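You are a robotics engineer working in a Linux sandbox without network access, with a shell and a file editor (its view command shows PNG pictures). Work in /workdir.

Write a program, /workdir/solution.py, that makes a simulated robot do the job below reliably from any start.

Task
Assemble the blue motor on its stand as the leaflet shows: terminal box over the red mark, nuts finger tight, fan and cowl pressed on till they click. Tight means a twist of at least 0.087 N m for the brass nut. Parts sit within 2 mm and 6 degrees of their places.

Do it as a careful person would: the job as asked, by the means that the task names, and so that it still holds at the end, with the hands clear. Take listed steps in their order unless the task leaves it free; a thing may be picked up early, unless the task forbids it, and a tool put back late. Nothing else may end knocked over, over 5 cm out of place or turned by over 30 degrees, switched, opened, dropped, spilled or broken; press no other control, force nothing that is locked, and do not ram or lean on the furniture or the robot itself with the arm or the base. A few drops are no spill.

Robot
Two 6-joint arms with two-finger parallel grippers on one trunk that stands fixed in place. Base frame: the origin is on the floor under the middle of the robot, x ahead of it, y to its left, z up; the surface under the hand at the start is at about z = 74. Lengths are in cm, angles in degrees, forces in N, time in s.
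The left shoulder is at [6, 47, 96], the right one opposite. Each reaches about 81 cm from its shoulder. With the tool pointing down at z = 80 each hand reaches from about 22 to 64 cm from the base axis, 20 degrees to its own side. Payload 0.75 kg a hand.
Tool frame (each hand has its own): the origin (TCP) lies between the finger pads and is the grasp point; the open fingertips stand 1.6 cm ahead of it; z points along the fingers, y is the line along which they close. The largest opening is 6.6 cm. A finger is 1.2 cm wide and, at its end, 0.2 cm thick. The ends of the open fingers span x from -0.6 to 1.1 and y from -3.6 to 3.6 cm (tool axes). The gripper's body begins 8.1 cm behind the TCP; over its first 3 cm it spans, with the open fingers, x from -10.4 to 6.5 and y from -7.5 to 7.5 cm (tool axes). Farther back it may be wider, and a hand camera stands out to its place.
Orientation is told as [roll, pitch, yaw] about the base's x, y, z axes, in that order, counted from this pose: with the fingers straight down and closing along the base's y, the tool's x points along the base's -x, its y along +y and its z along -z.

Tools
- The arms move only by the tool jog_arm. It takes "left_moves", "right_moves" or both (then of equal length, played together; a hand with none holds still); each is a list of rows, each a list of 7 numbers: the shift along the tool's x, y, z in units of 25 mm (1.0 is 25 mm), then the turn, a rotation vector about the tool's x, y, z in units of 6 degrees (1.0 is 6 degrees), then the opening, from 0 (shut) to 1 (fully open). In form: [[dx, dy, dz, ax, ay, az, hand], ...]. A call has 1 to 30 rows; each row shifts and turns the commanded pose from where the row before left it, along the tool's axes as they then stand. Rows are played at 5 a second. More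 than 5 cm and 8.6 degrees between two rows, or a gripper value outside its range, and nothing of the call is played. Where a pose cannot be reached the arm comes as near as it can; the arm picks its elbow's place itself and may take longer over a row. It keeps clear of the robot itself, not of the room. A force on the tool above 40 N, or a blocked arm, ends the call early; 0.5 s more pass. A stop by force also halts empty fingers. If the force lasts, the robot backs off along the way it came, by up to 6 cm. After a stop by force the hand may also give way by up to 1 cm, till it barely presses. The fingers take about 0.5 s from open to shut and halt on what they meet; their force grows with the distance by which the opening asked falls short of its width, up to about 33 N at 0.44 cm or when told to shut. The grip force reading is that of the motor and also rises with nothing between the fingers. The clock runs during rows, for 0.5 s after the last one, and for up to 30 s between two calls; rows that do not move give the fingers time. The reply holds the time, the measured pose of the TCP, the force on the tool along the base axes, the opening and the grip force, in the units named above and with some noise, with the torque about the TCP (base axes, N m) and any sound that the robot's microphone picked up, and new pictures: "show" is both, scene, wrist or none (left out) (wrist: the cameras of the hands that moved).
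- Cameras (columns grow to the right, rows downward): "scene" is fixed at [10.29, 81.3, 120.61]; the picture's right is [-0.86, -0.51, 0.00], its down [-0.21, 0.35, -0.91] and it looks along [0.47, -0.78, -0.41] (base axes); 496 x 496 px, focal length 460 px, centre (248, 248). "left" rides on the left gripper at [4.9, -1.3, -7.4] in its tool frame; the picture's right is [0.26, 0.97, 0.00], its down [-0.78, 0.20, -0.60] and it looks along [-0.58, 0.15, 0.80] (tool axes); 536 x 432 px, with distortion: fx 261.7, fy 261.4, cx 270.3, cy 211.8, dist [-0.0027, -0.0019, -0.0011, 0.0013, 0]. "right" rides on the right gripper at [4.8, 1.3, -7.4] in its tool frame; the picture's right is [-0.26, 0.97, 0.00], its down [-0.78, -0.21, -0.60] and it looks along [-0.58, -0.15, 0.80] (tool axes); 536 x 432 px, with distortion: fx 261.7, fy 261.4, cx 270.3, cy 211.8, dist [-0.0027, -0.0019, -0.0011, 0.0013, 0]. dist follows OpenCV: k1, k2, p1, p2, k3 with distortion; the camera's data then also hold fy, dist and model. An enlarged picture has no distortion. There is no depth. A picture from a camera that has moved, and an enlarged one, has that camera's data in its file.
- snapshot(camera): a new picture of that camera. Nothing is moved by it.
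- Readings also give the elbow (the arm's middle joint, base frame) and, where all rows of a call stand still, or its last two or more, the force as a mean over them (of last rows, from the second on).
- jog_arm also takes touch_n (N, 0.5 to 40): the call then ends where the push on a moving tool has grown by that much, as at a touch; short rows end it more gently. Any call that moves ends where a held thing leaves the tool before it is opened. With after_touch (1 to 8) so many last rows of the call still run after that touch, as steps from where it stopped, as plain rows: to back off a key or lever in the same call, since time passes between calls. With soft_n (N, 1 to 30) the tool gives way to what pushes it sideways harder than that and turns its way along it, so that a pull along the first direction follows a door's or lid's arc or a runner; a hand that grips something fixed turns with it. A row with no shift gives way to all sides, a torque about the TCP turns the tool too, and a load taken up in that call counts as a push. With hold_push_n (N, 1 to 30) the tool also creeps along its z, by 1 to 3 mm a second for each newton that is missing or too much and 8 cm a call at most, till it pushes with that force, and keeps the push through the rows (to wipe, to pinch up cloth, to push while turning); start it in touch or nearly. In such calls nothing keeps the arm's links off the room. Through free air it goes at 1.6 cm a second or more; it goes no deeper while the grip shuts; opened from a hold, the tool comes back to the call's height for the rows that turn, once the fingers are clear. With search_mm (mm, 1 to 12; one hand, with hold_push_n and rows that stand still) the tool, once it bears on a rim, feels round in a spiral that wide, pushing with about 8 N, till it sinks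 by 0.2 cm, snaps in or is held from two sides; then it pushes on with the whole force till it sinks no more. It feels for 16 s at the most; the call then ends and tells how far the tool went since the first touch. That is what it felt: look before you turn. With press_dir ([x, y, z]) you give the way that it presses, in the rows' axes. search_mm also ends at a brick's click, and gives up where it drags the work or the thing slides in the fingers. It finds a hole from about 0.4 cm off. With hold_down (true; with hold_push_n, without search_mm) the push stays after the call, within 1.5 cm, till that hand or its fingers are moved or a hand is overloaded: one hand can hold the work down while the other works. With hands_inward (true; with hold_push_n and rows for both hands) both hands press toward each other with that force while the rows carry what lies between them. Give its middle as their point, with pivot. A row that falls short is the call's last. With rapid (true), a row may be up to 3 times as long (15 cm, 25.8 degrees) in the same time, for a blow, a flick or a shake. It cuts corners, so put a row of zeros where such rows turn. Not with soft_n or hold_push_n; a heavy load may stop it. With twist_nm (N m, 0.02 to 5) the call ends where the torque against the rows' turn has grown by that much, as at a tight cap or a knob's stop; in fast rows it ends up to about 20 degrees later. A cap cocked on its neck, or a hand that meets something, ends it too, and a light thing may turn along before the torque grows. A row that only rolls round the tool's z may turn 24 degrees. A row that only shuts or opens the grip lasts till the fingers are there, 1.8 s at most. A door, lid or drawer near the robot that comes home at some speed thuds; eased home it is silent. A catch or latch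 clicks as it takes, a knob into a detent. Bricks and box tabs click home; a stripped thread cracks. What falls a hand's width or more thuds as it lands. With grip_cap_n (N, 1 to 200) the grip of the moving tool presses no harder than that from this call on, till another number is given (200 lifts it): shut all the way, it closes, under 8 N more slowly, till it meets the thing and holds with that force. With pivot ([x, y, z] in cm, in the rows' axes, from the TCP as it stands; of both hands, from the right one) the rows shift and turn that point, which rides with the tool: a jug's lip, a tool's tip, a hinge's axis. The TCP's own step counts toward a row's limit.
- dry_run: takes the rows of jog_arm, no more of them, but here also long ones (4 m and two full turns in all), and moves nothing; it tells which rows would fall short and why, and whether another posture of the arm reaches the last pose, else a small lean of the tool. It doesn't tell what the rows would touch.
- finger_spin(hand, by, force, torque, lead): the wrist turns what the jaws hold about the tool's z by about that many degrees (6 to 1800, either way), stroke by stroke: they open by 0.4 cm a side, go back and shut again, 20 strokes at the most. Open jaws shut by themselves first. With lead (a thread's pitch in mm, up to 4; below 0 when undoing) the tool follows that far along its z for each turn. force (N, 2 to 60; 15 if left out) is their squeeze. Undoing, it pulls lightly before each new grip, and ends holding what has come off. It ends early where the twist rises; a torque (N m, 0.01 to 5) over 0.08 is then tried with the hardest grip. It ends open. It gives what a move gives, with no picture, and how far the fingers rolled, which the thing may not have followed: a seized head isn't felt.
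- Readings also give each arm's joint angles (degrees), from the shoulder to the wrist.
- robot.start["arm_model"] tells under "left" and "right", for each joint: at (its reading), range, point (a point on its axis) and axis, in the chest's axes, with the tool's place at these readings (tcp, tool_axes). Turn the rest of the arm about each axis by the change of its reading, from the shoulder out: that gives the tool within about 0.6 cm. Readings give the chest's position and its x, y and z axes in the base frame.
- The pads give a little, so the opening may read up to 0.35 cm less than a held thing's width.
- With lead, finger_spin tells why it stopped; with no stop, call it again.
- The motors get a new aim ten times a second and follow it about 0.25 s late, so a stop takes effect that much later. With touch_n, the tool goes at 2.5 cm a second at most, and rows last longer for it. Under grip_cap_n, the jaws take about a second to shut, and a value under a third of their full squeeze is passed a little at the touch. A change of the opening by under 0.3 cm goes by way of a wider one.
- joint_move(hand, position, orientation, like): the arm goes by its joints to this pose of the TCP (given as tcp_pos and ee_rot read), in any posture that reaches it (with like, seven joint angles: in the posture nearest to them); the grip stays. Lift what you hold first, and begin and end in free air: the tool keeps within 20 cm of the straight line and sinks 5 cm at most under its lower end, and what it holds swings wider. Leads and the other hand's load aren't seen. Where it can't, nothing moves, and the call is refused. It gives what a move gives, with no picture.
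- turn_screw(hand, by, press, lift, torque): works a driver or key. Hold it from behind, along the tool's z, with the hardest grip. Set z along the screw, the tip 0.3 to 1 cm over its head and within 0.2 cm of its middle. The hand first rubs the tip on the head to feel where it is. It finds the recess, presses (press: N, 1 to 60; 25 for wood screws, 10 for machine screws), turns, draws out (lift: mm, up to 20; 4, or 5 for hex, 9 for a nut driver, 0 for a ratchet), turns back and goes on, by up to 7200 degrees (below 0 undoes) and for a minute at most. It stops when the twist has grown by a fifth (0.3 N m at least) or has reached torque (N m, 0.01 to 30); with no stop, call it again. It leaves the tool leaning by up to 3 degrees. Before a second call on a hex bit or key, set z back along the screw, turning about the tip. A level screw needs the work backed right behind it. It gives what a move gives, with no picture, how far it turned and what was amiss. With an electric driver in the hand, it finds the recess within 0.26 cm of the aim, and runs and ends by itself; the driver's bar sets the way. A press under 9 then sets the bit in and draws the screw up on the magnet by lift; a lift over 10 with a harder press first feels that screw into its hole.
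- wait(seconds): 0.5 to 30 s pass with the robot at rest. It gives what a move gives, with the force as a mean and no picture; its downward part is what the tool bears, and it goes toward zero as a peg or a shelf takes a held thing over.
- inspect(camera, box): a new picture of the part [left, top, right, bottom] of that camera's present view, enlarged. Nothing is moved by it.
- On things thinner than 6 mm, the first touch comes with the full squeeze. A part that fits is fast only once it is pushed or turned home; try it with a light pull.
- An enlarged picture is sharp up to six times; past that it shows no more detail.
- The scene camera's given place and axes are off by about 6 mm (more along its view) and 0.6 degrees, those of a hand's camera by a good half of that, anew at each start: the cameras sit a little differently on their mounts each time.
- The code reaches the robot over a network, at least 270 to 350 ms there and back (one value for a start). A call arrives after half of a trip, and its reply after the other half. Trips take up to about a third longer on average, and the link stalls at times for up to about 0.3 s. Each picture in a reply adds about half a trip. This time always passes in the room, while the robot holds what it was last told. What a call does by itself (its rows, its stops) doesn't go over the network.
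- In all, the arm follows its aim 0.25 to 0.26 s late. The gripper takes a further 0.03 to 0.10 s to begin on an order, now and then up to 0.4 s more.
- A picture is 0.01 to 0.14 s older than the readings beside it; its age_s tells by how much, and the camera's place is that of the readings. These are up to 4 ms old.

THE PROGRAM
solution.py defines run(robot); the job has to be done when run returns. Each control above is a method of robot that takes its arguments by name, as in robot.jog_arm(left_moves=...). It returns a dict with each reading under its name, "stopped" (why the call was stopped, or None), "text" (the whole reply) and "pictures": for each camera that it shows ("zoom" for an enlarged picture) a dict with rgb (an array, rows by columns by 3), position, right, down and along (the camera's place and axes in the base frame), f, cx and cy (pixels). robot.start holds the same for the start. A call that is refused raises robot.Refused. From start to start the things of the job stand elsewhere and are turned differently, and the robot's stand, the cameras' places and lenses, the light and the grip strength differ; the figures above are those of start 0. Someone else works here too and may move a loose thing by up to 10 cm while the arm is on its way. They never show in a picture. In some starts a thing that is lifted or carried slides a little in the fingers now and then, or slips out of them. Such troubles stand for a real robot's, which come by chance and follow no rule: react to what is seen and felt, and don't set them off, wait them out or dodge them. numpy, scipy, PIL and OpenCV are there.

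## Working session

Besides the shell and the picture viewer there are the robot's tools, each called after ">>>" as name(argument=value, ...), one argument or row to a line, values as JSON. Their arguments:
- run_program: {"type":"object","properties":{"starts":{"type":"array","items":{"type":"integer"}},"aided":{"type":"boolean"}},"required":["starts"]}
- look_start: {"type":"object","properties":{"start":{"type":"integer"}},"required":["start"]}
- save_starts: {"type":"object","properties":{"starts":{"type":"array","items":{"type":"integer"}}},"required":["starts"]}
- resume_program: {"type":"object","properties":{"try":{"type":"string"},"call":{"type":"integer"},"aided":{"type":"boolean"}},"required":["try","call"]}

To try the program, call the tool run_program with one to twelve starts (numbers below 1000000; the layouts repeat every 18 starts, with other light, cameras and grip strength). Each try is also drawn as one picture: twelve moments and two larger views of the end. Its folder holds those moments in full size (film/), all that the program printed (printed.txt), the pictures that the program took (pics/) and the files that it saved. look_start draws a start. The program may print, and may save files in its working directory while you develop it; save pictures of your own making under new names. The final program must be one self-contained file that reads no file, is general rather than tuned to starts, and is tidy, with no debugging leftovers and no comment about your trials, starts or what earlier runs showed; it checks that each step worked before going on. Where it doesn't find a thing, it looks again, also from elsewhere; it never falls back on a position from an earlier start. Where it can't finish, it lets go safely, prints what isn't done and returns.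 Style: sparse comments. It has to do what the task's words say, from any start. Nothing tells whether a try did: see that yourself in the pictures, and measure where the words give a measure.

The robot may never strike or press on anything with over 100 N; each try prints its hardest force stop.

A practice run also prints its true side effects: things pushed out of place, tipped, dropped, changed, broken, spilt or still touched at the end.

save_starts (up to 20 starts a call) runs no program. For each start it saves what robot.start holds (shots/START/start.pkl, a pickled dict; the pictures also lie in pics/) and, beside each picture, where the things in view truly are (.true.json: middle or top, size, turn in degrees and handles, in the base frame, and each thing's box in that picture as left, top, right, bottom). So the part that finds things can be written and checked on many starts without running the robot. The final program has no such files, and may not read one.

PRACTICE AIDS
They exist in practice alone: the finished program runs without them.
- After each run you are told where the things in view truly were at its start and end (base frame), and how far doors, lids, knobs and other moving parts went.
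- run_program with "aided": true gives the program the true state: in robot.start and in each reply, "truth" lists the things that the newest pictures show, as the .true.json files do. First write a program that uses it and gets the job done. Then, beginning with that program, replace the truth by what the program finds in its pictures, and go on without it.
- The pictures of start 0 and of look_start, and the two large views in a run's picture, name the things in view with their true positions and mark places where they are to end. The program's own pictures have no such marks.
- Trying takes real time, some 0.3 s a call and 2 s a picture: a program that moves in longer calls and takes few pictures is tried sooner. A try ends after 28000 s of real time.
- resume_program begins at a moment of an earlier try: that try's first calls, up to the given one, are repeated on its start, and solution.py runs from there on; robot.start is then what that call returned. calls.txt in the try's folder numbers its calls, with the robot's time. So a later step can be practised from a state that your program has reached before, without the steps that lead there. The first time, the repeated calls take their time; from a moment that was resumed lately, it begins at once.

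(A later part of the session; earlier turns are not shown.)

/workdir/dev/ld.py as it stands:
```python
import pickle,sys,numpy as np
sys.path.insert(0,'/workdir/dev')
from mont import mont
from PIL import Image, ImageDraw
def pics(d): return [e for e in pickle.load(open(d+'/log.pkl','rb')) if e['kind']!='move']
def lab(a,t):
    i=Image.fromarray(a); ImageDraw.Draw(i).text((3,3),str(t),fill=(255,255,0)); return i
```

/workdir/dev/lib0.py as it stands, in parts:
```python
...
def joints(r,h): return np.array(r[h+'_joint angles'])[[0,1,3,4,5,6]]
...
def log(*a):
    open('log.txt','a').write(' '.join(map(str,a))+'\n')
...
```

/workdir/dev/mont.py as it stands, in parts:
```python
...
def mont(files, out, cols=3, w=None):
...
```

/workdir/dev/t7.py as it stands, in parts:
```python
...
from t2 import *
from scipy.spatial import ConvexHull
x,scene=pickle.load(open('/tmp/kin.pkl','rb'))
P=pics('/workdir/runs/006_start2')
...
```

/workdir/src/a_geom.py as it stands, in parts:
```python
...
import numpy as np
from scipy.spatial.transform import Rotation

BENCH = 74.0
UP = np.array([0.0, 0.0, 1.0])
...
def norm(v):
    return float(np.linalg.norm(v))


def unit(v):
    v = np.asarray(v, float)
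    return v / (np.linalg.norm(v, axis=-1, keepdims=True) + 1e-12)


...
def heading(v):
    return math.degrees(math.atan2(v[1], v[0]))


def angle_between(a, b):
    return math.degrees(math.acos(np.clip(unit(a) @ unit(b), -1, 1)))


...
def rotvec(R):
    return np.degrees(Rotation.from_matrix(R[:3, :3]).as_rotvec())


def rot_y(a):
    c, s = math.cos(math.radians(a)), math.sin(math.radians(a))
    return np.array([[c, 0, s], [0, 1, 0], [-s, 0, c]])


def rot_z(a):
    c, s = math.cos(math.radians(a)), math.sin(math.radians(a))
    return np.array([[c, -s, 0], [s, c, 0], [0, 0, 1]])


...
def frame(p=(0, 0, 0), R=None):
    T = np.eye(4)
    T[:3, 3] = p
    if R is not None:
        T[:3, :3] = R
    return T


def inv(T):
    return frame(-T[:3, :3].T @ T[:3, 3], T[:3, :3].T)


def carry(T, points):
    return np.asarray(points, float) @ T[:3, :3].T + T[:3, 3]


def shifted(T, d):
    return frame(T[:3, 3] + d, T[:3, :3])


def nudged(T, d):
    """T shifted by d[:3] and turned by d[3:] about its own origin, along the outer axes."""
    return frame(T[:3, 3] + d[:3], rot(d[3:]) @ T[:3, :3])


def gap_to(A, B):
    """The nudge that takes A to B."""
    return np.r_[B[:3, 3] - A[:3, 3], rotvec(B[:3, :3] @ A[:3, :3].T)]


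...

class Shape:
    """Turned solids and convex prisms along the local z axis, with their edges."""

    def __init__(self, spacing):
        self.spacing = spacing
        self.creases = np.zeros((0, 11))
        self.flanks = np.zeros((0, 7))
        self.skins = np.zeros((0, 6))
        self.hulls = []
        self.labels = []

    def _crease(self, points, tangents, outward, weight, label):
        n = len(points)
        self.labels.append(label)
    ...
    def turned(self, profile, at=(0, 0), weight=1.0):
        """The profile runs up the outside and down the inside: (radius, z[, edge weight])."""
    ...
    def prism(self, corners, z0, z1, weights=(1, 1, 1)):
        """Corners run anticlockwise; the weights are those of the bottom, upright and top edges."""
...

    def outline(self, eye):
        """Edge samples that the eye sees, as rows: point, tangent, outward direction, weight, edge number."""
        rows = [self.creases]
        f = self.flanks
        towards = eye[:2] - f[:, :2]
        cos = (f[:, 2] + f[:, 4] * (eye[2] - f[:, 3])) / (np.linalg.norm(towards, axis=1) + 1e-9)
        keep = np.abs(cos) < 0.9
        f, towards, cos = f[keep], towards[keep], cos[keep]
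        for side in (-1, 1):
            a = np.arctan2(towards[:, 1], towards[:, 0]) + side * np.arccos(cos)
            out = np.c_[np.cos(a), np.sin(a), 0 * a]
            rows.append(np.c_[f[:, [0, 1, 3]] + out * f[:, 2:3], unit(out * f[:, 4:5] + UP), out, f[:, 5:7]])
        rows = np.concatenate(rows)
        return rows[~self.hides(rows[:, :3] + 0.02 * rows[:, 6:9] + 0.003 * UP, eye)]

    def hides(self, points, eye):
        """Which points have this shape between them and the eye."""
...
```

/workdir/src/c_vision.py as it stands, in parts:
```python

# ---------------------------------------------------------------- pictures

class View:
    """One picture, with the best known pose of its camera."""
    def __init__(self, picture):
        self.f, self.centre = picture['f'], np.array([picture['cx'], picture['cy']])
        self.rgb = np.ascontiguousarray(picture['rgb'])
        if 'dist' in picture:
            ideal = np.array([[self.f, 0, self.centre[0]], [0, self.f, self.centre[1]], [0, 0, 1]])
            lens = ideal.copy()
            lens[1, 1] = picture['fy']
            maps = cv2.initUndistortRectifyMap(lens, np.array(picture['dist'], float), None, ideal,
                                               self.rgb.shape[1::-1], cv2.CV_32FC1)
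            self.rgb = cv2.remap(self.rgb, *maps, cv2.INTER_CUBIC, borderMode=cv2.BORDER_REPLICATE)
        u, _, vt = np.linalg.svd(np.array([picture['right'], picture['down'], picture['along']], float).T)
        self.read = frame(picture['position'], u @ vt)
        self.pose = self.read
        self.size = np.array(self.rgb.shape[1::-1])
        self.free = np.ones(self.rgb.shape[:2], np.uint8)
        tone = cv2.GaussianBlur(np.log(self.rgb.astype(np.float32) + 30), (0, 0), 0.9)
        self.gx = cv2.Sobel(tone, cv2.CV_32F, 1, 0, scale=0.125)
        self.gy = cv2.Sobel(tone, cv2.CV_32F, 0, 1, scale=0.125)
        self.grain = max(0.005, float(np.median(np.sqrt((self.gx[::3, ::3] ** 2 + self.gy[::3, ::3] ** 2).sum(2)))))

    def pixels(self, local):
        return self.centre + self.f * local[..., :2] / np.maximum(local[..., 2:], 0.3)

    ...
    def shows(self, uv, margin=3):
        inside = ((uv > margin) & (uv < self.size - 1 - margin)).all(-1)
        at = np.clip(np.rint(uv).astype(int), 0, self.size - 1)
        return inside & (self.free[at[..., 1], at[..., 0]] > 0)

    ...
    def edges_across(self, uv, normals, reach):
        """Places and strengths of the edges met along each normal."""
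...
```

View /tmp/a.png

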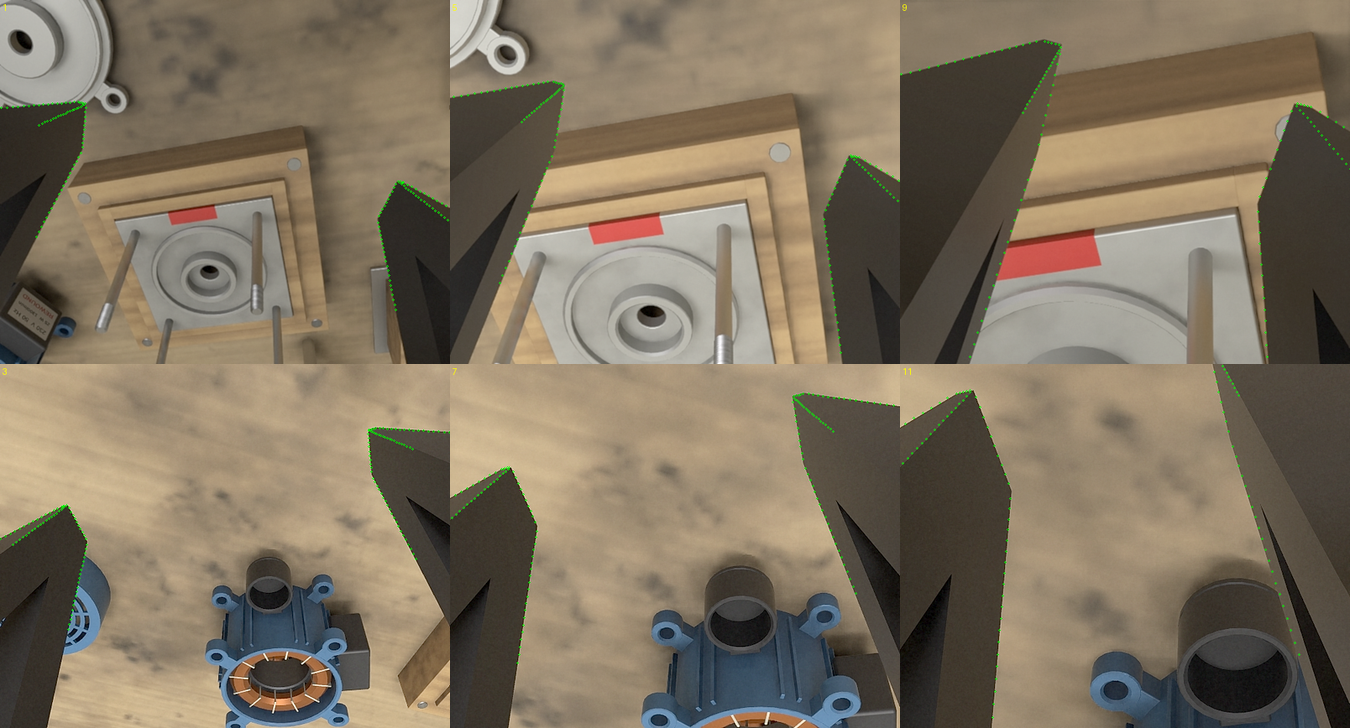

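```bash
cd /workdir; python3 - <<'EOF'
import re
s=open('src/a_geom.py').read()
s=s.replace("from scipy.spatial.transform","from scipy.spatial import ConvexHull\nfrom scipy.spatial.transform")
s=s.replace("""        self.labels = []

""","""        self.labels = []
        self.spots = {}

""",1)
s=s.replace('''    def outline(self, eye):''','''    def hull(self, points):
        self.hulls.append(ConvexHull(points).equations * [1, 1, 1, -1])
        return self

    def paint(self, colour, radius, z, at=(0, 0)):
        """A ring of points at which the surface has this colour."""
        self.spots[colour] = np.r_[self.spots.get(colour, np.zeros((0, 3))), ring(radius, z, 8) + [*at, 0]]
        return self

    def outline(self, eye):''')
s=s.replace('''class Shape:''','''def ring(radius, z, n):
    a = (np.arange(n) + 0.5) * 2 * np.pi / n
    return np.c_[radius * np.cos(a), radius * np.sin(a), np.full(n, z)]


class Shape:''')
s=s.replace("    return np.degrees(Rotation.from_matrix(R[:3, :3]).as_rotvec())","""    v = np.array([R[2, 1] - R[1, 2], R[0, 2] - R[2, 0], R[1, 0] - R[0, 1]]) / 2
    cos = (np.trace(R[:3, :3]) - 1) / 2
    if cos < -0.99:
        return np.degrees(Rotation.from_matrix(R[:3, :3]).as_rotvec())
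    return unit(v) * math.degrees(math.atan2(norm(v), cos))""")
open('src/a_geom.py','w').write(s)
EOF
cat > src/b_parts.py <<'EOF'


# ---------------------------------------------------------------- the parts

DECK = BENCH + 4.0
TRAY_TOP = BENCH + 1.0
RODS = [(3.677 * x, 3.677 * y) for x, y in ((1, 1), (-1, -1), (1, -1), (-1, 1))]
CUP = (0, 5.85)


def stand_shape():
    """Origin in the middle of the base plate's top; x points to the red mark."""
    s = Shape(0.3).box(-7, 7, -7, 7, -4.0, -0.7, (0.2, 0.3, 0.5))
    s.box(-5.52, 5.52, -5.52, 5.52, -0.7, -0.22, (0, 0, 0.3))
    s.box(-4.7, 4.7, -4.7, 4.7, -0.3, -0.02, (0, 0, 1)).box(3.9, 4.72, -1.4, 1.4, 0, 0.02, (0, 0, 1))
    s.turned([(3.6, 0), (3.6, 0.22), (3.52, 0.3, 0), (3.35, 0.3), (3.35, 0)], weight=0.5)
    s.turned([(1.71, 0), (1.71, 0.86), (1.42, 0.87, 0), (1.35, 0.81), (1.33, 0, 0), (0.6, 0), (0, 0)])
    for x, y in RODS:
        s.turned([(0.273, 0), (0.273, 7.97, 0), (0.21, 8.05), (0, 8.05)], (x, y))
        s.turned([(0.36, -0.7, 0), (0.36, -0.63), (0, -0.63)], (6.2 * np.sign(x), 6.2 * np.sign(y)))
    return s.paint('red', 0.1, 0.06, (4.3, 0.7)).paint('red', 0.1, 0.06, (4.3, -0.7)).paint('grey', 2.6, 0.05)


def stator_shape():
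    """x points to the terminal box, y to the capacitor's cup."""
    s = Shape(0.25).turned([(4.0, 0, 0.3), (4.0, 6.6), (3.64, 6.57), (3.64, 4.6, 0), (3.46, 4.6, 0), (3.46, 5.53, 0.3),
                            (3.16, 5.84, 0.5), (2.52, 5.84, 0.5), (2.22, 5.53, 0.5), (2.2, 4.7, 0), (2.1, 4.7, 0),
                            (2.1, 1.0, 0)])
    for at in RODS:
        for z in (0, 5.7):
            s.turned([(0.74, z, 0.5), (0.74, z + 0.89), (0.43, z + 0.9, 0.5), (0.365, z + 0.83), (0.36, z, 0)], at, 1.5)
    s.turned([(1.5, 1.2, 0), (1.5, 3.48), (1.31, 3.46), (1.31, 1.4, 0), (0, 1.4)], CUP)
    s.box(3.8, 6.1, -1.96, 1.96, 1.7, 5.35, (0, 0.2, 0.2))
    return s.paint('blue', 3.82, 6.65).paint('blue', 4.05, 6.1).paint('dark', 0.8, 3.5, CUP)


def shield_shape():
    s = Shape(0.25).turned([(3.6, 0, 0), (3.6, 0.22, 0), (4.2, 0.22, 0.5), (4.2, 0.78), (3.88, 0.8, 0.3),
                            (3.88, 1.08, 0.3), (3.61, 1.15, 0.3), (3.61, 0.8, 0.3), (1.8, 0.8), (1.79, 2.06),
                            (0.58, 2.04, 2), (0.57, 1.0, 0)])
    for at in RODS:
        s.turned([(0.72, 0.22, 0.5), (0.72, 0.78), (0.44, 0.8, 0.5), (0.36, 0.71), (0.36, 0.22, 0)], at, 1.5)
    return s.paint('grey', 2.9, 0.85).paint('grey', 1.3, 2.1)


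def cowl_shape():
    slots = [(r, 3.1, 0.4) for r in (3.43, 3.1, 2.79, 2.46, 2.14, 1.82)]
    s = Shape(0.25).turned([(4.2, 0.05), (4.2, 3.1), *slots, (1.49, 3.1), (1.49, 4.1), (0, 4.1)])
    return s.paint('blue', 3.8, 3.15).paint('blue', 0.9, 4.15)


def fan_shape():
    s = Shape(0.15).turned([(3.4, 0, 0.5), (3.4, 0.15), (0.9, 0.15, 0), (0.9, 2.07, 1.5), (0.48, 2.1), (0.41, 2.02),
                            (0.41, 0, 0)])
    return s.paint('grey', 2.6, 0.2).paint('grey', 0.7, 2.15)


def rotor_shape():
    s = Shape(0.15).turned([(0, 0), (0.5, 0), (0.5, 4.65), (1.65, 4.65), (2.0, 5.1), (2.0, 7.96), (1.7, 8.37, 0.5),
                            (0.7, 8.38), (0.7, 9.68), (0.5, 9.7, 0.5), (0.5, 11.68), (0.4, 11.72, 0.5), (0.4, 13.46),
                            (0, 13.5)])
    return s.paint('dark', 2.05, 7.2).paint('dark', 2.05, 6.0).paint('grey', 1.3, 8.45)


def capacitor_shape():
    s = Shape(0.15).turned([(0, 0), (1.25, 0), (1.25, 3.58), (1.25, 4.39), (1.25, 5.05), (1.05, 5.21), (0, 5.21)])
    return s.paint('dark', 0.6, 5.26).paint('dark', 1.3, 4.0).paint('pale', 1.3, 2.2)


def bearing_shape():
    s = Shape(0.1).turned([(0.5, 0, 0.5), (1.3, 0, 0.5), (1.3, 0.79), (1.08, 0.81, 1.5), (0.71, 0.81), (0.51, 0.78),
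                           (0.5, 0, 0)])
    return s.paint('red', 0.9, 0.85)


def spacer_shape():
    s = Shape(0.1).turned([(0.72, 0, 0), (1.25, 0), (1.25, 0.4), (0.8, 0.4), (0.72, 0, 0)])
    return s.paint('brass', 1.02, 0.44)


def washer_shape():
    s = Shape(0.06).turned([(0.35, 0, 0), (0.7, 0, 0.5), (0.7, 0.2), (0.35, 0.2, 0.7), (0.35, 0, 0)])
    return s.paint('grey', 0.53, 0.24)


def nut_shape():
    """The flats face x."""
    corners = [rot_z(30 + 60 * i)[:2, 0] * 0.693 for i in range(6)]
    s = Shape(0.07).prism(corners, 0, 1.1, (0.7, 0.7, 1)).turned([(0.4, 1.1, 0), (0.315, 1.1, 1.5), (0, 1.1)])
    return s.paint('brass', 0.47, 1.14)


def block_shape():
    s = Shape(0.3).box(-3, 3, -3, 3, 0.3, 4.7, (0.5, 1, 1)).box(-4, 4, -4, 4, 0, 0.3, (0, 0, 1))
    return s.turned([(1, 4.7, 0), (0.58, 4.7, 3), (0, 4.7)]).paint('dark', 0.2, 4.75)


def fingertip_shape(side):
    """One finger's end in the tool's frame, with the jaws shut."""
    tip = np.array([(0.1, -0.02, 1.6), (1.1, -0.02, 1.6), (1.1, 0.15, 1.6), (0.1, 0.15, 1.6)]) * [1, side, 1]
    top = np.array([(-0.7, 0.2, -0.6), (1.52, 0.2, -0.6), (1.52, 1.15, -0.6), (-0.7, 1.15, -0.6)]) * [1, side, 1]
    s = Shape(0.1).hull(np.r_[tip, top])
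    for i in range(4):
        s.line(tip[i], top[i], np.sign(tip[i] - tip.mean(0)))
        s.line(tip[i], tip[i - 1], unit(tip[i] + tip[i - 1] - 2 * tip.mean(0)) + UP)
    return s


FINGERTIPS = {side: fingertip_shape(side) for side in (-1, 1)}
# Sections of a finger: z, x from, x to, y from, y to.
FINGER = np.array([(1.6, 0.1, 1.1, 0, 0.17), (-0.6, -0.7, 1.52, 0.2, 1.15), (-3.2, -1.65, 2.1, 0.4, 2.0),
                   (-4.0, -1.95, 2.9, 0.45, 2.15), (-5.6, -2.1, 2.9, 0.45, 2.15), (-7.3, -1.6, 2.2, 0.45, 2.3)])


class Kind:
    """A sort of part. Its bulk is a list of upright cylinders: x, y, radius, z from, z to."""

    def __init__(self, name, shape, bulk, period=0, levels=(BENCH,), lying=None):
        self.name, self.shape, self.period, self.levels, self.lying = name, shape, period, levels, lying
        self.bulk = np.array(bulk, float)
        self.radius = float(max(np.hypot(x, y) + r for x, y, r, _, _ in bulk))
        self.height = float(self.bulk[:, 4].max())
        self.span = math.hypot(self.radius, self.height / 2)
        self.cloud = np.concatenate([ring(r, z, int(5 + 4 * r)) + [x, y, 0] for x, y, r, z0, z1 in bulk
                                     for z in np.linspace(z0, z1, int(2 + (z1 - z0) / 2))])


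SMALL_LEVELS = (TRAY_TOP, BENCH)
STAND = Kind('stand', stand_shape(), [(0, 0, 1.72, 0, 0.87), *[(x, y, 0.28, 0, 8.05) for x, y in RODS]], 360, (DECK,))
STATOR = Kind('stator', stator_shape(), [(0, 0, 4.15, 0, 6.6), (*CUP, 1.5, 1.2, 3.5), (5.1, 1, 1.15, 1.7, 5.35),
                                         (5.1, -1, 1.15, 1.7, 5.35), *[(x, y, 0.75, 0, 6.6) for x, y in RODS]], 360)
SHIELD = Kind('end shield', shield_shape(), [(0, 0, 4.2, 0, 0.8), (0, 0, 1.8, 0, 2.1),
                                             *[(x, y, 0.72, 0.2, 0.8) for x, y in RODS]], 90)
COWL = Kind('cowl', cowl_shape(), [(0, 0, 4.2, 0, 3.1), (0, 0, 1.5, 3.1, 4.1)])
FAN = Kind('fan', fan_shape(), [(0, 0, 3.4, 0, 1.15), (0, 0, 0.9, 0, 2.1)])
ROTOR = Kind('rotor', rotor_shape(), [(0, 0, 0.5, 0, 13.5), (0, 0, 2.0, 4.7, 8.35)], lying=2.0)
CAPACITOR = Kind('capacitor', capacitor_shape(), [(0, 0, 1.25, 0, 5.2)], lying=1.25)
BEARING = Kind('bearing', bearing_shape(), [(0, 0, 1.3, 0, 0.8)], levels=SMALL_LEVELS)
SPACER = Kind('spacer ring', spacer_shape(), [(0, 0, 1.25, 0, 0.4)], levels=(TRAY_TOP + 0.7, *SMALL_LEVELS))
WASHER = Kind('washer', washer_shape(), [(0, 0, 0.7, 0, 0.2)], levels=(TRAY_TOP + 0.9, *SMALL_LEVELS))
NUT = Kind('nut', nut_shape(), [(0, 0, 0.69, 0, 1.1)], 60, SMALL_LEVELS, lying=0.6)
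BLOCK = Kind('wooden block', block_shape(), [(x, y, 2.2, 0, 4.7) for x in (-1.4, 1.4) for y in (-1.4, 1.4)], 90)


def spread(xy, z, tilt, turn):
    return np.diag(np.square([xy, xy, z, tilt, tilt, turn]))


class Thing:
    """A part and its pose, told relative to what carries it: 'bench', 'stand', 'left' or 'right'."""

    def __init__(self, kind, anchor, local, doubt=None, shape=None):
        self.kind, self.anchor, self.local, self.doubt = kind, anchor, local, doubt
        self.shape = shape or kind.shape
        self.match = self.seen = self.tint = 0.0
EOF
cat >> src/c_vision.py <<'EOF'

    def field(self, blur):
        """Edge directions as doubled angles, so that they can be blurred and summed."""
        blur = round(1.4 ** round(math.log(max(blur, 0.7), 1.4)), 1)
        if blur not in self.cache:
            xx, yy, xy = (self.gx ** 2).sum(2), (self.gy ** 2).sum(2), (self.gx * self.gy).sum(2)
            scale = self.free / (xx + yy + (4 * self.grain) ** 2)
            self.cache[blur] = cv2.GaussianBlur(np.dstack([(xx - yy) * scale, 2 * xy * scale]), (0, 0), blur)
        return self.cache[blur]

    def colour(self, name):
        if name not in self.cache:
            r, g, b = cv2.split(np.log(cv2.GaussianBlur(self.rgb, (0, 0), 0.7).astype(np.float32) + 6))
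            light = g - np.median(g[self.free > 0])
            tests = {'grey': lambda: np.minimum(np.minimum(0.4 - r + b, 0.25 + r - b), light + 0.9),
                     'pale': lambda: np.minimum(np.minimum(0.52 - r + b, 0.25 + r - b), light + 0.7),
                     'blue': lambda: b - r - 0.25,
                     'red': lambda: np.minimum(r - g - 0.35, r - 2 * g + b - 0.15),
                     'brass': lambda: np.minimum(g - b - 0.55, 3 * g - 2 * r - b - 0.1),
                     'dark': lambda: -0.3 - light}
            self.cache[name] = np.clip(0.5 + tests[name]() / 0.16, 0, 1).astype(np.float32)
        return self.cache[name]

    def edges_of(self, shape, M, blockers=()):
        """The outline that the picture should show of a shape at M in the camera's frame."""
        rows = shape.outline(inv(M)[:3, 3])
        local = carry(M, rows[:, :3])
        keep = self.shows(self.pixels(local))
        lifted = carry(M, rows[:, :3] + 0.03 * rows[:, 6:9] + 0.03 * UP)
        for other, N in blockers:
            keep[keep] = ~other.hides(carry(inv(N), lifted[keep]), inv(N)[:3, 3])
        return rows[keep], rows[keep, 9].sum() / (rows[:, 9].sum() + 1e-9)

    def tint(self, shape, M, shifts=np.zeros((1, 3))):
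        """How well the colours agree, for each shift of the shape."""
        worst, counted = np.ones(len(shifts)), np.zeros(len(shifts))
        for name, spots in shape.spots.items():
            spots = spots[~shape.hides(spots, inv(M)[:3, 3])]
            if len(spots):
                uv = self.pixels(carry(M, spots) + shifts[:, None]).astype(np.float32)
                shown = self.shows(uv)
                hits = cv2.remap(self.colour(name), uv, None, cv2.INTER_LINEAR) * shown
                worst = np.minimum(worst, (hits.sum(1) + 0.3) / (shown.sum(1) + 0.5))
                counted += shown.sum(1)
        return worst * (counted >= 4)

    def likeness(self, rows, M, shifts, blur):
        """How well the edges agree, for each shift of the outline."""
        rows = rows[::len(rows) // 160 + 1]
        local = carry(M, rows[:, :3])
        nx, ny = self.normals(local, rows[:, 3:6] @ M[:3, :3].T).T
        pattern = np.c_[nx * nx - ny * ny, 2 * nx * ny] * rows[:, 9:10] / rows[:, 9].sum()
        uv = self.pixels(local.astype(np.float32) + shifts[:, None].astype(np.float32)).astype(np.float32)
        return cv2.remap(self.field(blur), uv, None, cv2.INTER_LINEAR).reshape(len(shifts), -1) @ pattern.ravel()

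    def candidates(self, shape, rests, centre, radius, step, count):
        """The likeliest poses of a shape that lies in one of the given ways near centre."""
        into = inv(self.pose)
        tile = min(2 * radius, 8.0)
        line = np.arange(-tile / 2 + step / 2, tile / 2, step)
        grid = np.array([(x, y, 0) for x in line for y in line])
        shifts = grid @ into[:3, :3].T
        n = math.ceil(2 * radius / tile)
        found = []
        for i, j in np.ndindex(n, n):
            middle = np.r_[centre[:2] + (np.array([i, j]) - (n - 1) / 2) * tile, 0]
            for rest in rests:
                M = into @ shifted(rest, middle)
                if M[2, 3] < 5 or (np.abs(self.pixels(M[:3, 3]) - self.size / 2) >
                                   self.size / 2 + (tile + 4) * self.f / M[2, 3]).any():
                    continue
                tint = self.tint(shape, M, shifts)
                keep = np.flatnonzero(tint > 0.45)
                if len(keep):
                    blur = max(0.7, 0.5 * step * self.f / M[2, 3])
                    score = self.likeness(shape.outline(inv(M)[:3, 3]), M, shifts[keep], blur) * tint[keep]
                    score *= math.hypot(1, blur / 2)
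                    found += [(score[k], shifted(rest, middle + grid[keep[k]])) for k in np.argsort(-score)[:25]]
        best = []
        for _, T in sorted(found, key=lambda f: -f[0]):
            if all(norm(T[:3, 3] - B[:3, 3]) > 3 * step or np.trace(T[:3, :3].T @ B[:3, :3]) < 2 for B in best):
                best.append(T)
                if len(best) == count:
                    break
        return best
EOF
sed -i 's/^        self.free = np.ones(self.rgb.shape\[:2\], np.uint8)/&\n        self.cache = {}/' src/c_vision.py
cat > src/d_arm.py <<'EOF'


# ---------------------------------------------------------------- the arms

POINT_DOWN = np.diag([-1.0, 1.0, -1.0])
ELBOW = np.array([5.955, 0, 30.0])
FOREARM, WRIST, WIDEST = 30.0, 19.975, 6.6
JOINT_LOW = np.array([-120, -80, 10, -110, 12, -166])
JOINT_HIGH = np.array([120, 66.5, 165, 110, 122, 166])


class Trouble(Exception):
    """A step did not work out."""


def attitude(yaw, lean):
    """Fingers down, their tips swung forward by lean about the line along which they close."""
    return rot_z(yaw) @ rot_y(-lean) @ POINT_DOWN


class Hand:
    """Kinematics, readings and motion of one arm. Poses are true ones unless they are called read or aim."""

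    def __init__(self, robot, name, errors):
        self.robot, self.name, self.errors = robot, name, errors
        self.side = 1 if name == 'right' else -1
        self.shoulder = np.array([6, -47 * self.side, 96.0])
        self.take(robot.start)
        self.mount = inv(self.forward(self.q)) @ View(robot.start['pictures'][name]).read
        self.aim, self.aim_known = self.forward(self.q), False
        self.opening = 1.0
        self.load = None
        self.heard = ''

    def forward(self, q):
        upper = rot_z(self.side * q[0]) @ rot_y(q[1])
        fore = upper @ rot_y(q[2])
        R = fore @ rot_z(self.side * q[3]) @ rot_y(q[4]) @ rot_z(self.side * q[5])
        return frame(self.shoulder + upper @ ELBOW + fore[:, 2] * FOREARM + R[:, 2] * WRIST, R)

    def stretch(self, T):
        return norm(T[:3, 3] - WRIST * T[:3, 2] - self.shoulder)

    def inverse(self, T):
        w = T[:3, 3] - WRIST * T[:3, 2] - self.shoulder
        a, crook = norm(ELBOW), angle_between(ELBOW, UP)
        d = min(norm(w), a + FOREARM - 0.01)
        bend = math.degrees(math.acos((d * d - a * a - FOREARM ** 2) / (2 * a * FOREARM))) + crook
        lift = math.degrees(math.acos(w[2] / norm(w)) - math.acos((d * d + a * a - FOREARM ** 2) / (2 * a * d))) - crook
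        M = (rot_z(heading(w)) @ rot_y(lift + bend)).T @ T[:3, :3]
        return np.array([self.side * heading(w), lift, bend, self.side * heading(M[:, 2]),
                         math.degrees(math.acos(np.clip(M[2, 2], -1, 1))), self.side * heading([-M[2, 0], M[2, 1]])])

    def reaches(self, T, stretch=59.6):
        if self.stretch(T) > stretch or T[0, 3] < 21:
            return False
        q = self.inverse(T)
        return bool((q > JOINT_LOW).all() and (q < JOINT_HIGH).all())

    def leaned_to_reach(self, T):
        """T, with the tool leaned away from the shoulder as far as reaching it needs."""
        axis = unit(np.cross(T[:3, 3] - self.shoulder, UP))
        for lean in range(0, 70):
            for way in (1, -1):
                leaned = nudged(T, np.r_[0, 0, 0, axis * lean * way])
                if self.reaches(leaned, 60.0):
                    return leaned
        return None

    def jacobian(self, q):
        T = self.forward(q)
        return np.array([gap_to(T, self.forward(q + d)) for d in np.eye(6) * 0.01]).T * 100

    def joints_at(self, read, q):
        """Sharpens the coarsely told joint angles with the finely told pose."""
        weights = np.array([150, 150, 150, 30, 30, 30])[:, None]
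        J = self.jacobian(q) * weights
        return q + np.linalg.solve(J.T @ J + np.eye(6) * 100, J.T @ (gap_to(self.forward(q), read) * weights[:, 0]))

    def take(self, reply):
        key = self.name + '_'
        R = Rotation.from_euler('xyz', reply[key + 'ee_rot'], degrees=True).as_matrix() @ POINT_DOWN
        self.q = self.joints_at(frame(reply[key + 'tcp_pos'], R), np.delete(reply[key + 'joint angles'], 2))
        self.gap = reply[key + 'finger_gap']
        self.force = np.array(reply.get(key + 'mean force', reply[key + 'force']))
        self.torque = np.array(reply[key + 'wrist_torque'])

    def play_of(self, q, errors=None):
        """True less read joint angles: fixed offsets, sag under the arm's weight, and what was last seen on top."""
        e = self.errors if errors is None else errors
        upper, fore, tool = np.sin(np.radians([q[1] + 11, q[1] + q[2], q[1] + q[2] + q[4]]))
        return e[:6] + e[15:21] + [0, e[12] * (upper + 0.7 * fore - 1.3), e[13] * (fore - 1), 0, e[14] * tool, 0]

    def tool(self, q=None, errors=None):
        q = self.q if q is None else q
        return self.forward(q + self.play_of(q, errors))

    def eye(self, errors=None):
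        """The camera in the tool's frame."""
        return nudged(self.mount, (self.errors if errors is None else errors)[6:12])

    def joints_for(self, T):
        q = self.inverse(T)
        return q - self.play_of(q)

    def send(self, aims, openings=None, **options):
        """Plays the aims as rows and tells why the arm stopped early, if it did."""
        rows, ends, at = [], [], self.aim
        for aim, opening in zip(aims, openings or [self.opening] * len(aims)):
            move, start = gap_to(at, aim), at
            n = max(1, math.ceil(norm(move[:3]) / 4.5), math.ceil(norm(move[3:]) / 8.2))
            for i in range(1, n + 1):
                end = nudged(start, move * i / n)
                step = inv(at) @ end
                rows.append([*map(float, step[:3, 3] / 2.5), *map(float, rotvec(step) / 6), float(opening)])
                ends.append(end)
                at = end
        for first in range(0, len(rows), 30):
            batch = rows[first:first + 30]
            reply = self.robot.jog_arm(**{self.name + '_moves': batch}, **options)
            self.take(reply)
            self.heard += reply['text']
            self.aim, self.opening = ends[first + len(batch) - 1], batch[-1][6]
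            why = reply['stopped'] or next((key for key in reply if 'out of reach' in key), None)
            if why:
                self.aim, self.aim_known = self.forward(self.q), False
                return why
        return None

    def resync(self):
        """Makes the commanded pose a known one again; only for free air."""
        if not self.aim_known:
            read = self.forward(self.q)
            angles = Rotation.from_matrix(read[:3, :3] @ POINT_DOWN).as_euler('xyz', degrees=True)
            try:
                self.take(self.robot.joint_move(hand=self.name, position=read[:3, 3].tolist(),
                                                orientation=angles.tolist(), like=np.insert(self.q, 2, 0).tolist()))
                self.aim, self.aim_known = read, True
            except self.robot.Refused:
                pass

    @staticmethod
    def shoulder_lead(q, way):
        """How far the shoulder's aim has to run ahead of it to overcome its friction."""
        return 0.4 if way > 0 else -np.interp(q[1], [0, 15, 28, 60], [0.3, 0.6, 1.5, 1.8])

    def follow(self, poses):
        aims, last, way = [], self.q, 1
        for T in poses:
            q = self.joints_for(T)
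            way = np.sign(q[1] - last[1]) if abs(q[1] - last[1]) > 0.05 else way
            aims.append(self.forward(q + [0, self.shoulder_lead(q, way), 0, 0, 0, 0]))
            last = q
        why = self.send(aims + aims[-1:] * 2)
        if why:
            raise Trouble(f'the {self.name} arm stopped: {why}')

    def correction(self, T, point, stiff=(0.12, 0.12, 0.12)):
        """Joint steps that bring a point of the tool to where it is at T, leaving the sticky shoulder alone."""
        q = self.q.copy()
        weights = np.zeros((6, 6))
        weights[:3, :3], weights[3:, 3:] = np.diag([10, 10, 5]), np.diag(stiff) @ T[:3, :3].T
        for _ in range(2):
            here = self.tool(q) @ frame(point)
            J = self.jacobian(q + self.play_of(q))
            J[:3] += np.radians(np.cross(J[3:].T, here[:3, :3] @ point)).T
            J[:, 1] = 0
            q += np.linalg.lstsq(weights @ J, weights @ gap_to(here, T @ frame(point)), rcond=None)[0]
        return q - self.q

    def settle(self, T, point=(0, 0, 0), within=0.04, tilt=0.8, tries=8):
        """Servos on the readings till the point of the tool is where it is at T."""
        for _ in range(tries):
            off = gap_to(self.tool() @ frame(point), T @ frame(point))
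            if norm(off[:2]) < within and abs(off[2]) < 1.5 * within and norm(off[3:]) < tilt + 0.4:
                return True
            aim, step = self.inverse(self.aim), self.correction(T, point)
            if norm(gap_to(self.tool(self.q + step), T)[3:]) > tilt:
                step = self.joints_for(T) - self.q
                lacking = self.shoulder_lead(self.q, step[1]) - (aim[1] - self.q[1])
                step[1] += lacking if lacking * step[1] > 0 else 0
            if self.send([self.forward(aim + step)] * 2):
                return False
        return False

    def set_gap(self, gap, **options):
        self.send([self.aim] * 3, [float(np.clip(gap / WIDEST, 0, 1))] * 3, **options)
EOF
cat > src/e_world.py <<'EOF'


# ---------------------------------------------------------------- what is where

# Unknowns of an arm: joint offsets, camera mount, sag, and play that differs from pose to pose.
PLAY_DOUBT = np.array([0.04, 0.05, 0.07, 0.1, 0.1, 0.1])
ARM_DOUBT = np.r_[0.6, 0.5, 0.6, 3, 1.2, 3, [0.25] * 3, [0.35] * 3, 0.25, 0.25, 0.4, PLAY_DOUBT]
SLOT = {'left': slice(0, 21), 'right': slice(21, 42), 'scene': slice(42, 48), 'stand': slice(48, 54)}


class World:
    """Estimates the errors of arms and cameras together with the poses of the things that they see."""

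    def __init__(self, robot):
        self.robot = robot
        self.x = np.zeros(54)
        self.cov = np.diag(np.r_[ARM_DOUBT, ARM_DOUBT, [0.7] * 3, [0.6] * 3, 2, 2, 0.03, 0.01, 0.01, 4] ** 2)
        self.hands = {name: Hand(robot, name, self.x[SLOT[name]]) for name in ('left', 'right')}
        self.stand_guess = np.eye(4)
        self.stand = Thing(STAND, 'stand', np.eye(4))
        self.things = []

    def anchor(self, name, x=None, joints=None):
        x = self.x if x is None else x
        if name == 'bench':
            return np.eye(4)
        if name == 'stand':
            return nudged(self.stand_guess, x[SLOT[name]])
        return self.hands[name].tool(joints and joints[name], x[SLOT[name]])

    def pose(self, thing):
        return self.anchor(thing.anchor) @ thing.local

    def camera(self, view, x=None):
        x = self.x if x is None else x
        if view.name == 'scene':
            return nudged(view.read, x[SLOT['scene']])
        return self.anchor(view.name, x, view.joints) @ self.hands[view.name].eye(x[SLOT[view.name]])

    def motor(self):
        return [self.stand] + [t for t in self.things if t.anchor == 'stand']

    def fingers(self, hand):
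        return [Thing(None, hand.name, frame([0, side * hand.gap / 2, 0]), spread(0.01, 0.01, 0.1, 0.1), shape)
                for side, shape in FINGERTIPS.items()]

    def forget_play(self, hand, scale=1.0):
        at = np.arange(54)[SLOT[hand.name]][15:]
        self.x[at] = self.cov[at] = self.cov[:, at] = 0
        self.cov[at, at] = (PLAY_DOUBT * scale) ** 2

    def view(self, name, picture):
        view = View(picture)
        view.name, view.joints = name, {n: hand.q for n, hand in self.hands.items()}
        if name in self.hands:
            hand = self.hands[name]
            hand.q = view.joints[name] = hand.joints_at(view.read @ inv(hand.mount), hand.q)
            for side in (-1, 1):
                corners = np.array([[(x, side * (y + hand.gap / 2), z) for x in (x0, x1) for y in (y0, y1)]
                                    for z, x0, x1, y0, y1 in FINGER])
                uv = view.pixels(carry(inv(hand.eye()), corners))
                for a, b in zip(uv, uv[1:]):
                    cv2.fillConvexPoly(view.free, cv2.convexHull(np.r_[a, b].astype(np.int32)), 0)
            view.free = cv2.erode(view.free, np.ones((2 * int(1.5 + view.f / 250) + 1,) * 2, np.uint8))
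        view.pose = self.camera(view)
        return view

    def look(self, name, point=None, radius=None):
        """A new picture, enlarged round a point if one is given."""
        if point is None:
            return self.view(name, self.robot.snapshot(camera=name)['pictures'][name])
        whole = self.first_views[name]
        pose = self.hands[name].tool() @ self.hands[name].eye() if name in self.hands else self.camera(whole)
        local = carry(inv(pose), point)
        half = whole.size * np.clip(radius * whole.f / max(local[2], 1) / whole.size[1], 1 / 12, 0.49)
        middle = np.clip(whole.pixels(local), half, whole.size - half)
        box = [int(round(v)) for v in (*(middle - half), *(middle + half))]
        return self.view(name, self.robot.inspect(camera=name, box=box)['pictures']['zoom'])

    def fit(self, view, things, learn=True, search=0.0, start=None):
        """Draws the things' edges onto those of the picture and leaves on each how well it then matches.

        The first thing is sought up to `search` cm away. Returns a function that makes the outcome the new belief.
        """
        loose = [t for t in things if t.doubt is not None]
        slots = {t: slice(54 + 6 * i, 60 + 6 * i) for i, t in enumerate(loose)}
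        cov = block_diag(self.cov if learn else np.eye(54) * 1e-10, *[t.doubt + np.eye(6) * 1e-10 for t in loose])
        prior = np.linalg.inv(cov)
        d = np.zeros(len(cov))
        if start is not None:
            d[:54] = start

        def anchors(x):
            into = inv(self.camera(view, x))
            return {name: into @ self.anchor(name, x, view.joints) for name in {t.anchor for t in things}}

        def poses():
            at = anchors(self.x + d[:54])
            return [at[t.anchor] @ (nudged(t.local, d[slots[t]]) if t in slots else t.local) for t in things]

        base = anchors(self.x)
        drift = {name: np.zeros((6, len(d))) for name in base}
        for name in ({view.name} | set(base)) & set(SLOT) if learn else ():
            for i in range(54)[SLOT[name]]:
                for key, moved in anchors(self.x + 0.01 * np.eye(54)[i]).items():
                    drift[key][:, i] = gap_to(np.eye(4), moved @ inv(base[key])) * 100
        levers = []
        for t, M in zip(things, poses()):
            lever = drift[t.anchor].copy()
            if t in slots:
                R = base[t.anchor][:3, :3]
                lever[:, slots[t]] = np.block([[R, np.radians(np.cross(M[:3, 3], R.T)).T], [0 * R, R]])
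            levers.append(lever)

        def outlines():
            placed = list(zip(things, poses()))
            return [view.edges_of(t.shape, M, [(o.shape, N) for o, N in placed if o is not t and o.kind])
                    for t, M in placed]

        seen = outlines()
        if search and len(seen[0][0]) > 10:
            M, rows = poses()[0], seen[0][0]
            middle = carry(M, rows[:, :3].mean(0))
            grid = np.array([(x, y, 0) for x in range(-15, 16) for y in range(-15, 16)]) * search / 15
            score = view.likeness(rows, M, grid, max(1.5, search / 15 * view.f / middle[2]))
            shift = grid[np.argmax(score * (1 - 0.1 * (grid ** 2).sum(1) / search ** 2))]
            across = np.c_[np.eye(2), -middle[:2] / middle[2]]
            J = np.c_[across, np.radians(np.cross(middle, across))] @ levers[0]
            d += cov @ J.T @ np.linalg.solve(J @ cov @ J.T + 1e-6 * np.eye(2), shift[:2])
        for turn, width in enumerate((5, 5, 4, 3, 3, 2, 2, 1.5, 1.2, 1.2)):
            if turn == 5 or (search and turn == 0):
                seen = outlines()
            H, b = prior.copy(), -prior @ d
            for t, M, lever, (rows, share) in zip(things, poses(), levers, seen):
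                t.match, t.seen = 0.0, share
                if len(rows) < 8:
                    continue
                local = carry(M, rows[:, :3])
                normals = view.normals(local, rows[:, 3:6] @ M[:3, :3].T)
                scale = view.f / local[:, 2]
                sigma = np.hypot(width, 0.008 * width * scale)
                offsets, strength = view.edges_across(view.pixels(local), normals, int(2.3 * sigma.mean()) + 1)
                pull = strength * np.exp(-0.5 * (offsets / sigma[:, None]) ** 2)
                total = pull.sum(1) + 1e-9
                weight = rows[:, 9] * total / (total + 0.25) / (3 * sigma ** 2)
                g = np.c_[normals, -(normals * local[:, :2]).sum(1) / local[:, 2]] * scale[:, None]
                J = np.c_[g, np.radians(np.cross(local, g))]
                H += lever.T @ (J.T @ (J * weight[:, None])) @ lever
                b += lever.T @ (J.T @ (weight * (pull * offsets).sum(1) / total))
                t.match = float(np.average(np.minimum(2 * pull.max(1), 1), weights=rows[:, 9]))
            d += np.linalg.solve(H, b)
        for t, M in zip(things, poses()):
            t.tint = float(view.tint(t.shape, M)[0])

        def accept():
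            after = np.linalg.inv(H)
            if learn:
                self.x += d[:54]
                self.cov = (after[:54, :54] + after[:54, :54].T) / 2
                view.pose = self.camera(view)
            for thing, slot in slots.items():
                thing.local, thing.doubt = nudged(thing.local, d[slot]), after[slot, slot]
        return accept

    def detect(self, view, kind, centre, radius, count=1, fallen=False):
        """Things of this kind that lie near centre, the best matching first."""
        turns = np.arange(0, kind.period, 25 / kind.radius ** 0.7 if kind is not NUT else 15) if kind.period else [0]
        if fallen and kind.lying:
            lying = frame(-rot_y(90)[:, 2] * kind.height / 2, rot_y(90))
            rests = [frame(UP * (z + kind.lying), rot_z(a)) @ lying for z in kind.levels
                     for a in np.arange(0, 360, 16 / kind.span ** 0.5)]
        else:
            rests = [frame(UP * z, rot_z(a)) for z in kind.levels[:None if fallen else 1] for a in turns]
        step = float(np.clip(0.16 * kind.span ** 0.6, 0.15, 0.4))
        found = []
        for T in view.candidates(kind.shape, rests, np.asarray(centre), radius, step, 2 * count + 3):
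            thing = Thing(kind, 'bench', T, spread(0.5, 0.12, 0.3, 8))
            self.fit(view, [thing], learn=False)()
            if thing.match > 0.6 and thing.tint > 0.5 and thing.seen > 0.5:
                found.append(thing)
        best = []
        for thing in sorted(found, key=lambda t: -t.match):
            if all(norm(self.middle(thing) - self.middle(other)) > 1.3 * kind.radius for other in best):
                best.append(thing)
        return best[:count]

    def middle(self, thing):
        return carry(self.pose(thing), UP * thing.kind.height / 2)
EOF
sed -i 's/^from scipy.spatial import ConvexHull/from scipy.linalg import block_diag\n&/' src/a_geom.py
python3 - <<'EOF'
s=open('/workdir/src/e_world.py').read()
s=s.replace("""        self.things = []

""","""        self.things = []
        self.first_views = {name: self.view(name, picture) for name, picture in robot.start['pictures'].items()}

""",1)
open('/workdir/src/e_world.py','w').write(s)
EOF
cat > dev/t8.py <<'EOF'
from eng import *
import time,json
class Fake: pass
ims=[]
for s in range(18):
    r=Fake(); r.start=pickle.load(open(f'/workdir/shots/{s}/start.pkl','rb')); w=World(r); t0=time.time(); out=[]
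    for n,h in w.hands.items():
        v=w.first_views[n]; m=v.free; v.free=m*0+1; f=w.fingers(h); w.fit(v,f,search=0.8)(); out.append((np.array([t.match for t in f]),h.errors[6:9].copy())); v.free=m; v.cache={}
        if s<2: v=w.view(n,r.start['pictures'][n]); im=v.rgb.copy(); im[...,1][v.free==0]+=40; ims.append(lab(im,s))
    v=w.first_views['scene']; f=w.detect(v,STAND,[50,5],24)
    print(s,*out[0],*out[1],[(t.local[:3,3],round(heading(t.local[:,0]),1),round(t.match,2),round(t.tint,2)) for t in f],round(time.time()-t0,1))
mont(ims,'/tmp/a.png',4,400)
EOF
cd dev; python3 t8.py
```

```text
0 [0.74 0.69] [0.41 0.05 0.16] [0.87 0.86] [ 0.46 -0.02  0.32] [] 2.8
1 [0.91 0.82] [-0.27 -0.02  0.25] [0.9 0.7] [-0.23 -0.19  0.06] [(array([44.67,  5.46, 77.82]), -179.1, 0.66, 0.96)] 3.0
2 [0.73 0.78] [ 0.2  -0.1  -0.17] [0.93 0.73] [-0.17  0.09 -0.14] [(array([51.17, 11.61, 78.1 ]), 179.7, 0.68, 0.97)] 2.9
3 [0.68 0.75] [0.06 0.02 0.02] [0.87 0.73] [-0.35 -0.    0.33] [(array([45.83, -2.84, 78.06]), -180.0, 0.64, 0.96)] 3.1
4 [0.76 0.77] [ 0.43 -0.36  0.25] [0.93 0.74] [-0.39 -0.07  0.54] [(array([45.51,  9.89, 78.19]), -179.4, 0.67, 0.97)] 3.2
5 [0.75 0.75] [0.33 0.12 0.18] [0.92 0.81] [ 0.28  0.23 -0.2 ] [] 3.0
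6 [0.73 0.85] [-0.14 -0.21  0.37] [0.71 0.77] [ 0.28  0.14 -0.58] [] 2.9
7 [0.69 0.69] [ 0.65  0.05 -0.24] [0.87 0.76] [ 0.36 -0.13  0.19] [(array([49.77,  7.83, 77.97]), -179.6, 0.63, 0.96)] 2.9
8 [0.84 0.49] [ 0.4  -0.7   0.21] [0.86 0.55] [ 0.59 -0.01  0.03] [(array([43.76,  6.73, 78.08]), 179.5, 0.69, 0.96)] 2.4
9 [0.91 0.81] [-0.08  0.12  0.08] [0.79 0.76] [-0.02 -0.25  0.11] [(array([45.01,  2.26, 77.92]), -179.5, 0.64, 0.97)] 2.7
10 [0.75 0.82] [ 0.16  0.13 -0.19] [0.87 0.74] [-0.19 -0.06  0.1 ] [(array([ 45.2 , -10.25,  78.14]), 179.8, 0.67, 0.96)] 3.0
11 [0.78 0.77] [0.45 0.21 0.04] [0.94 0.74] [ 0.24 -0.06 -0.37] [] 3.1
12 [0.73 0.78] [ 0.52  0.11 -0.47] [0.92 0.82] [0.58 0.04 0.54] [(array([48.99,  7.22, 78.01]), 179.7, 0.64, 0.97)] 2.8
13 [0.79 0.76] [0.04 0.41 0.21] [0.92 0.77] [-0.23 -0.31  0.42] [(array([52.94, 14.06, 77.84]), 180.0, 0.64, 0.97)] 2.2
14 [0.85 0.7 ] [ 0.42  0.21 -0.07] [0.93 0.72] [ 0.23 -0.13  0.24] [(array([44.26, -5.23, 77.89]), -179.8, 0.63, 0.97)] 2.4
15 [0.72 0.88] [ 0.06 -0.23 -0.07] [0.88 0.81] [ 0.    0.19 -0.13] [(array([49.49,  8.61, 77.89]), -179.8, 0.65, 0.97)] 2.3
16 [0.91 0.78] [ 0.48  0.07 -0.03] [0.97 0.74] [ 0.23 -0.28  0.38] [(array([48.79,  7.81, 77.83]), 179.4, 0.64, 0.97)] 2.0
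17 [0.72 0.81] [ 0.48 -0.28 -0.52] [0.9  0.89] [ 0.43  0.07 -0.17] [(array([48.94, 15.63, 77.79]), -179.8, 0.6, 0.97)] 1.8
```

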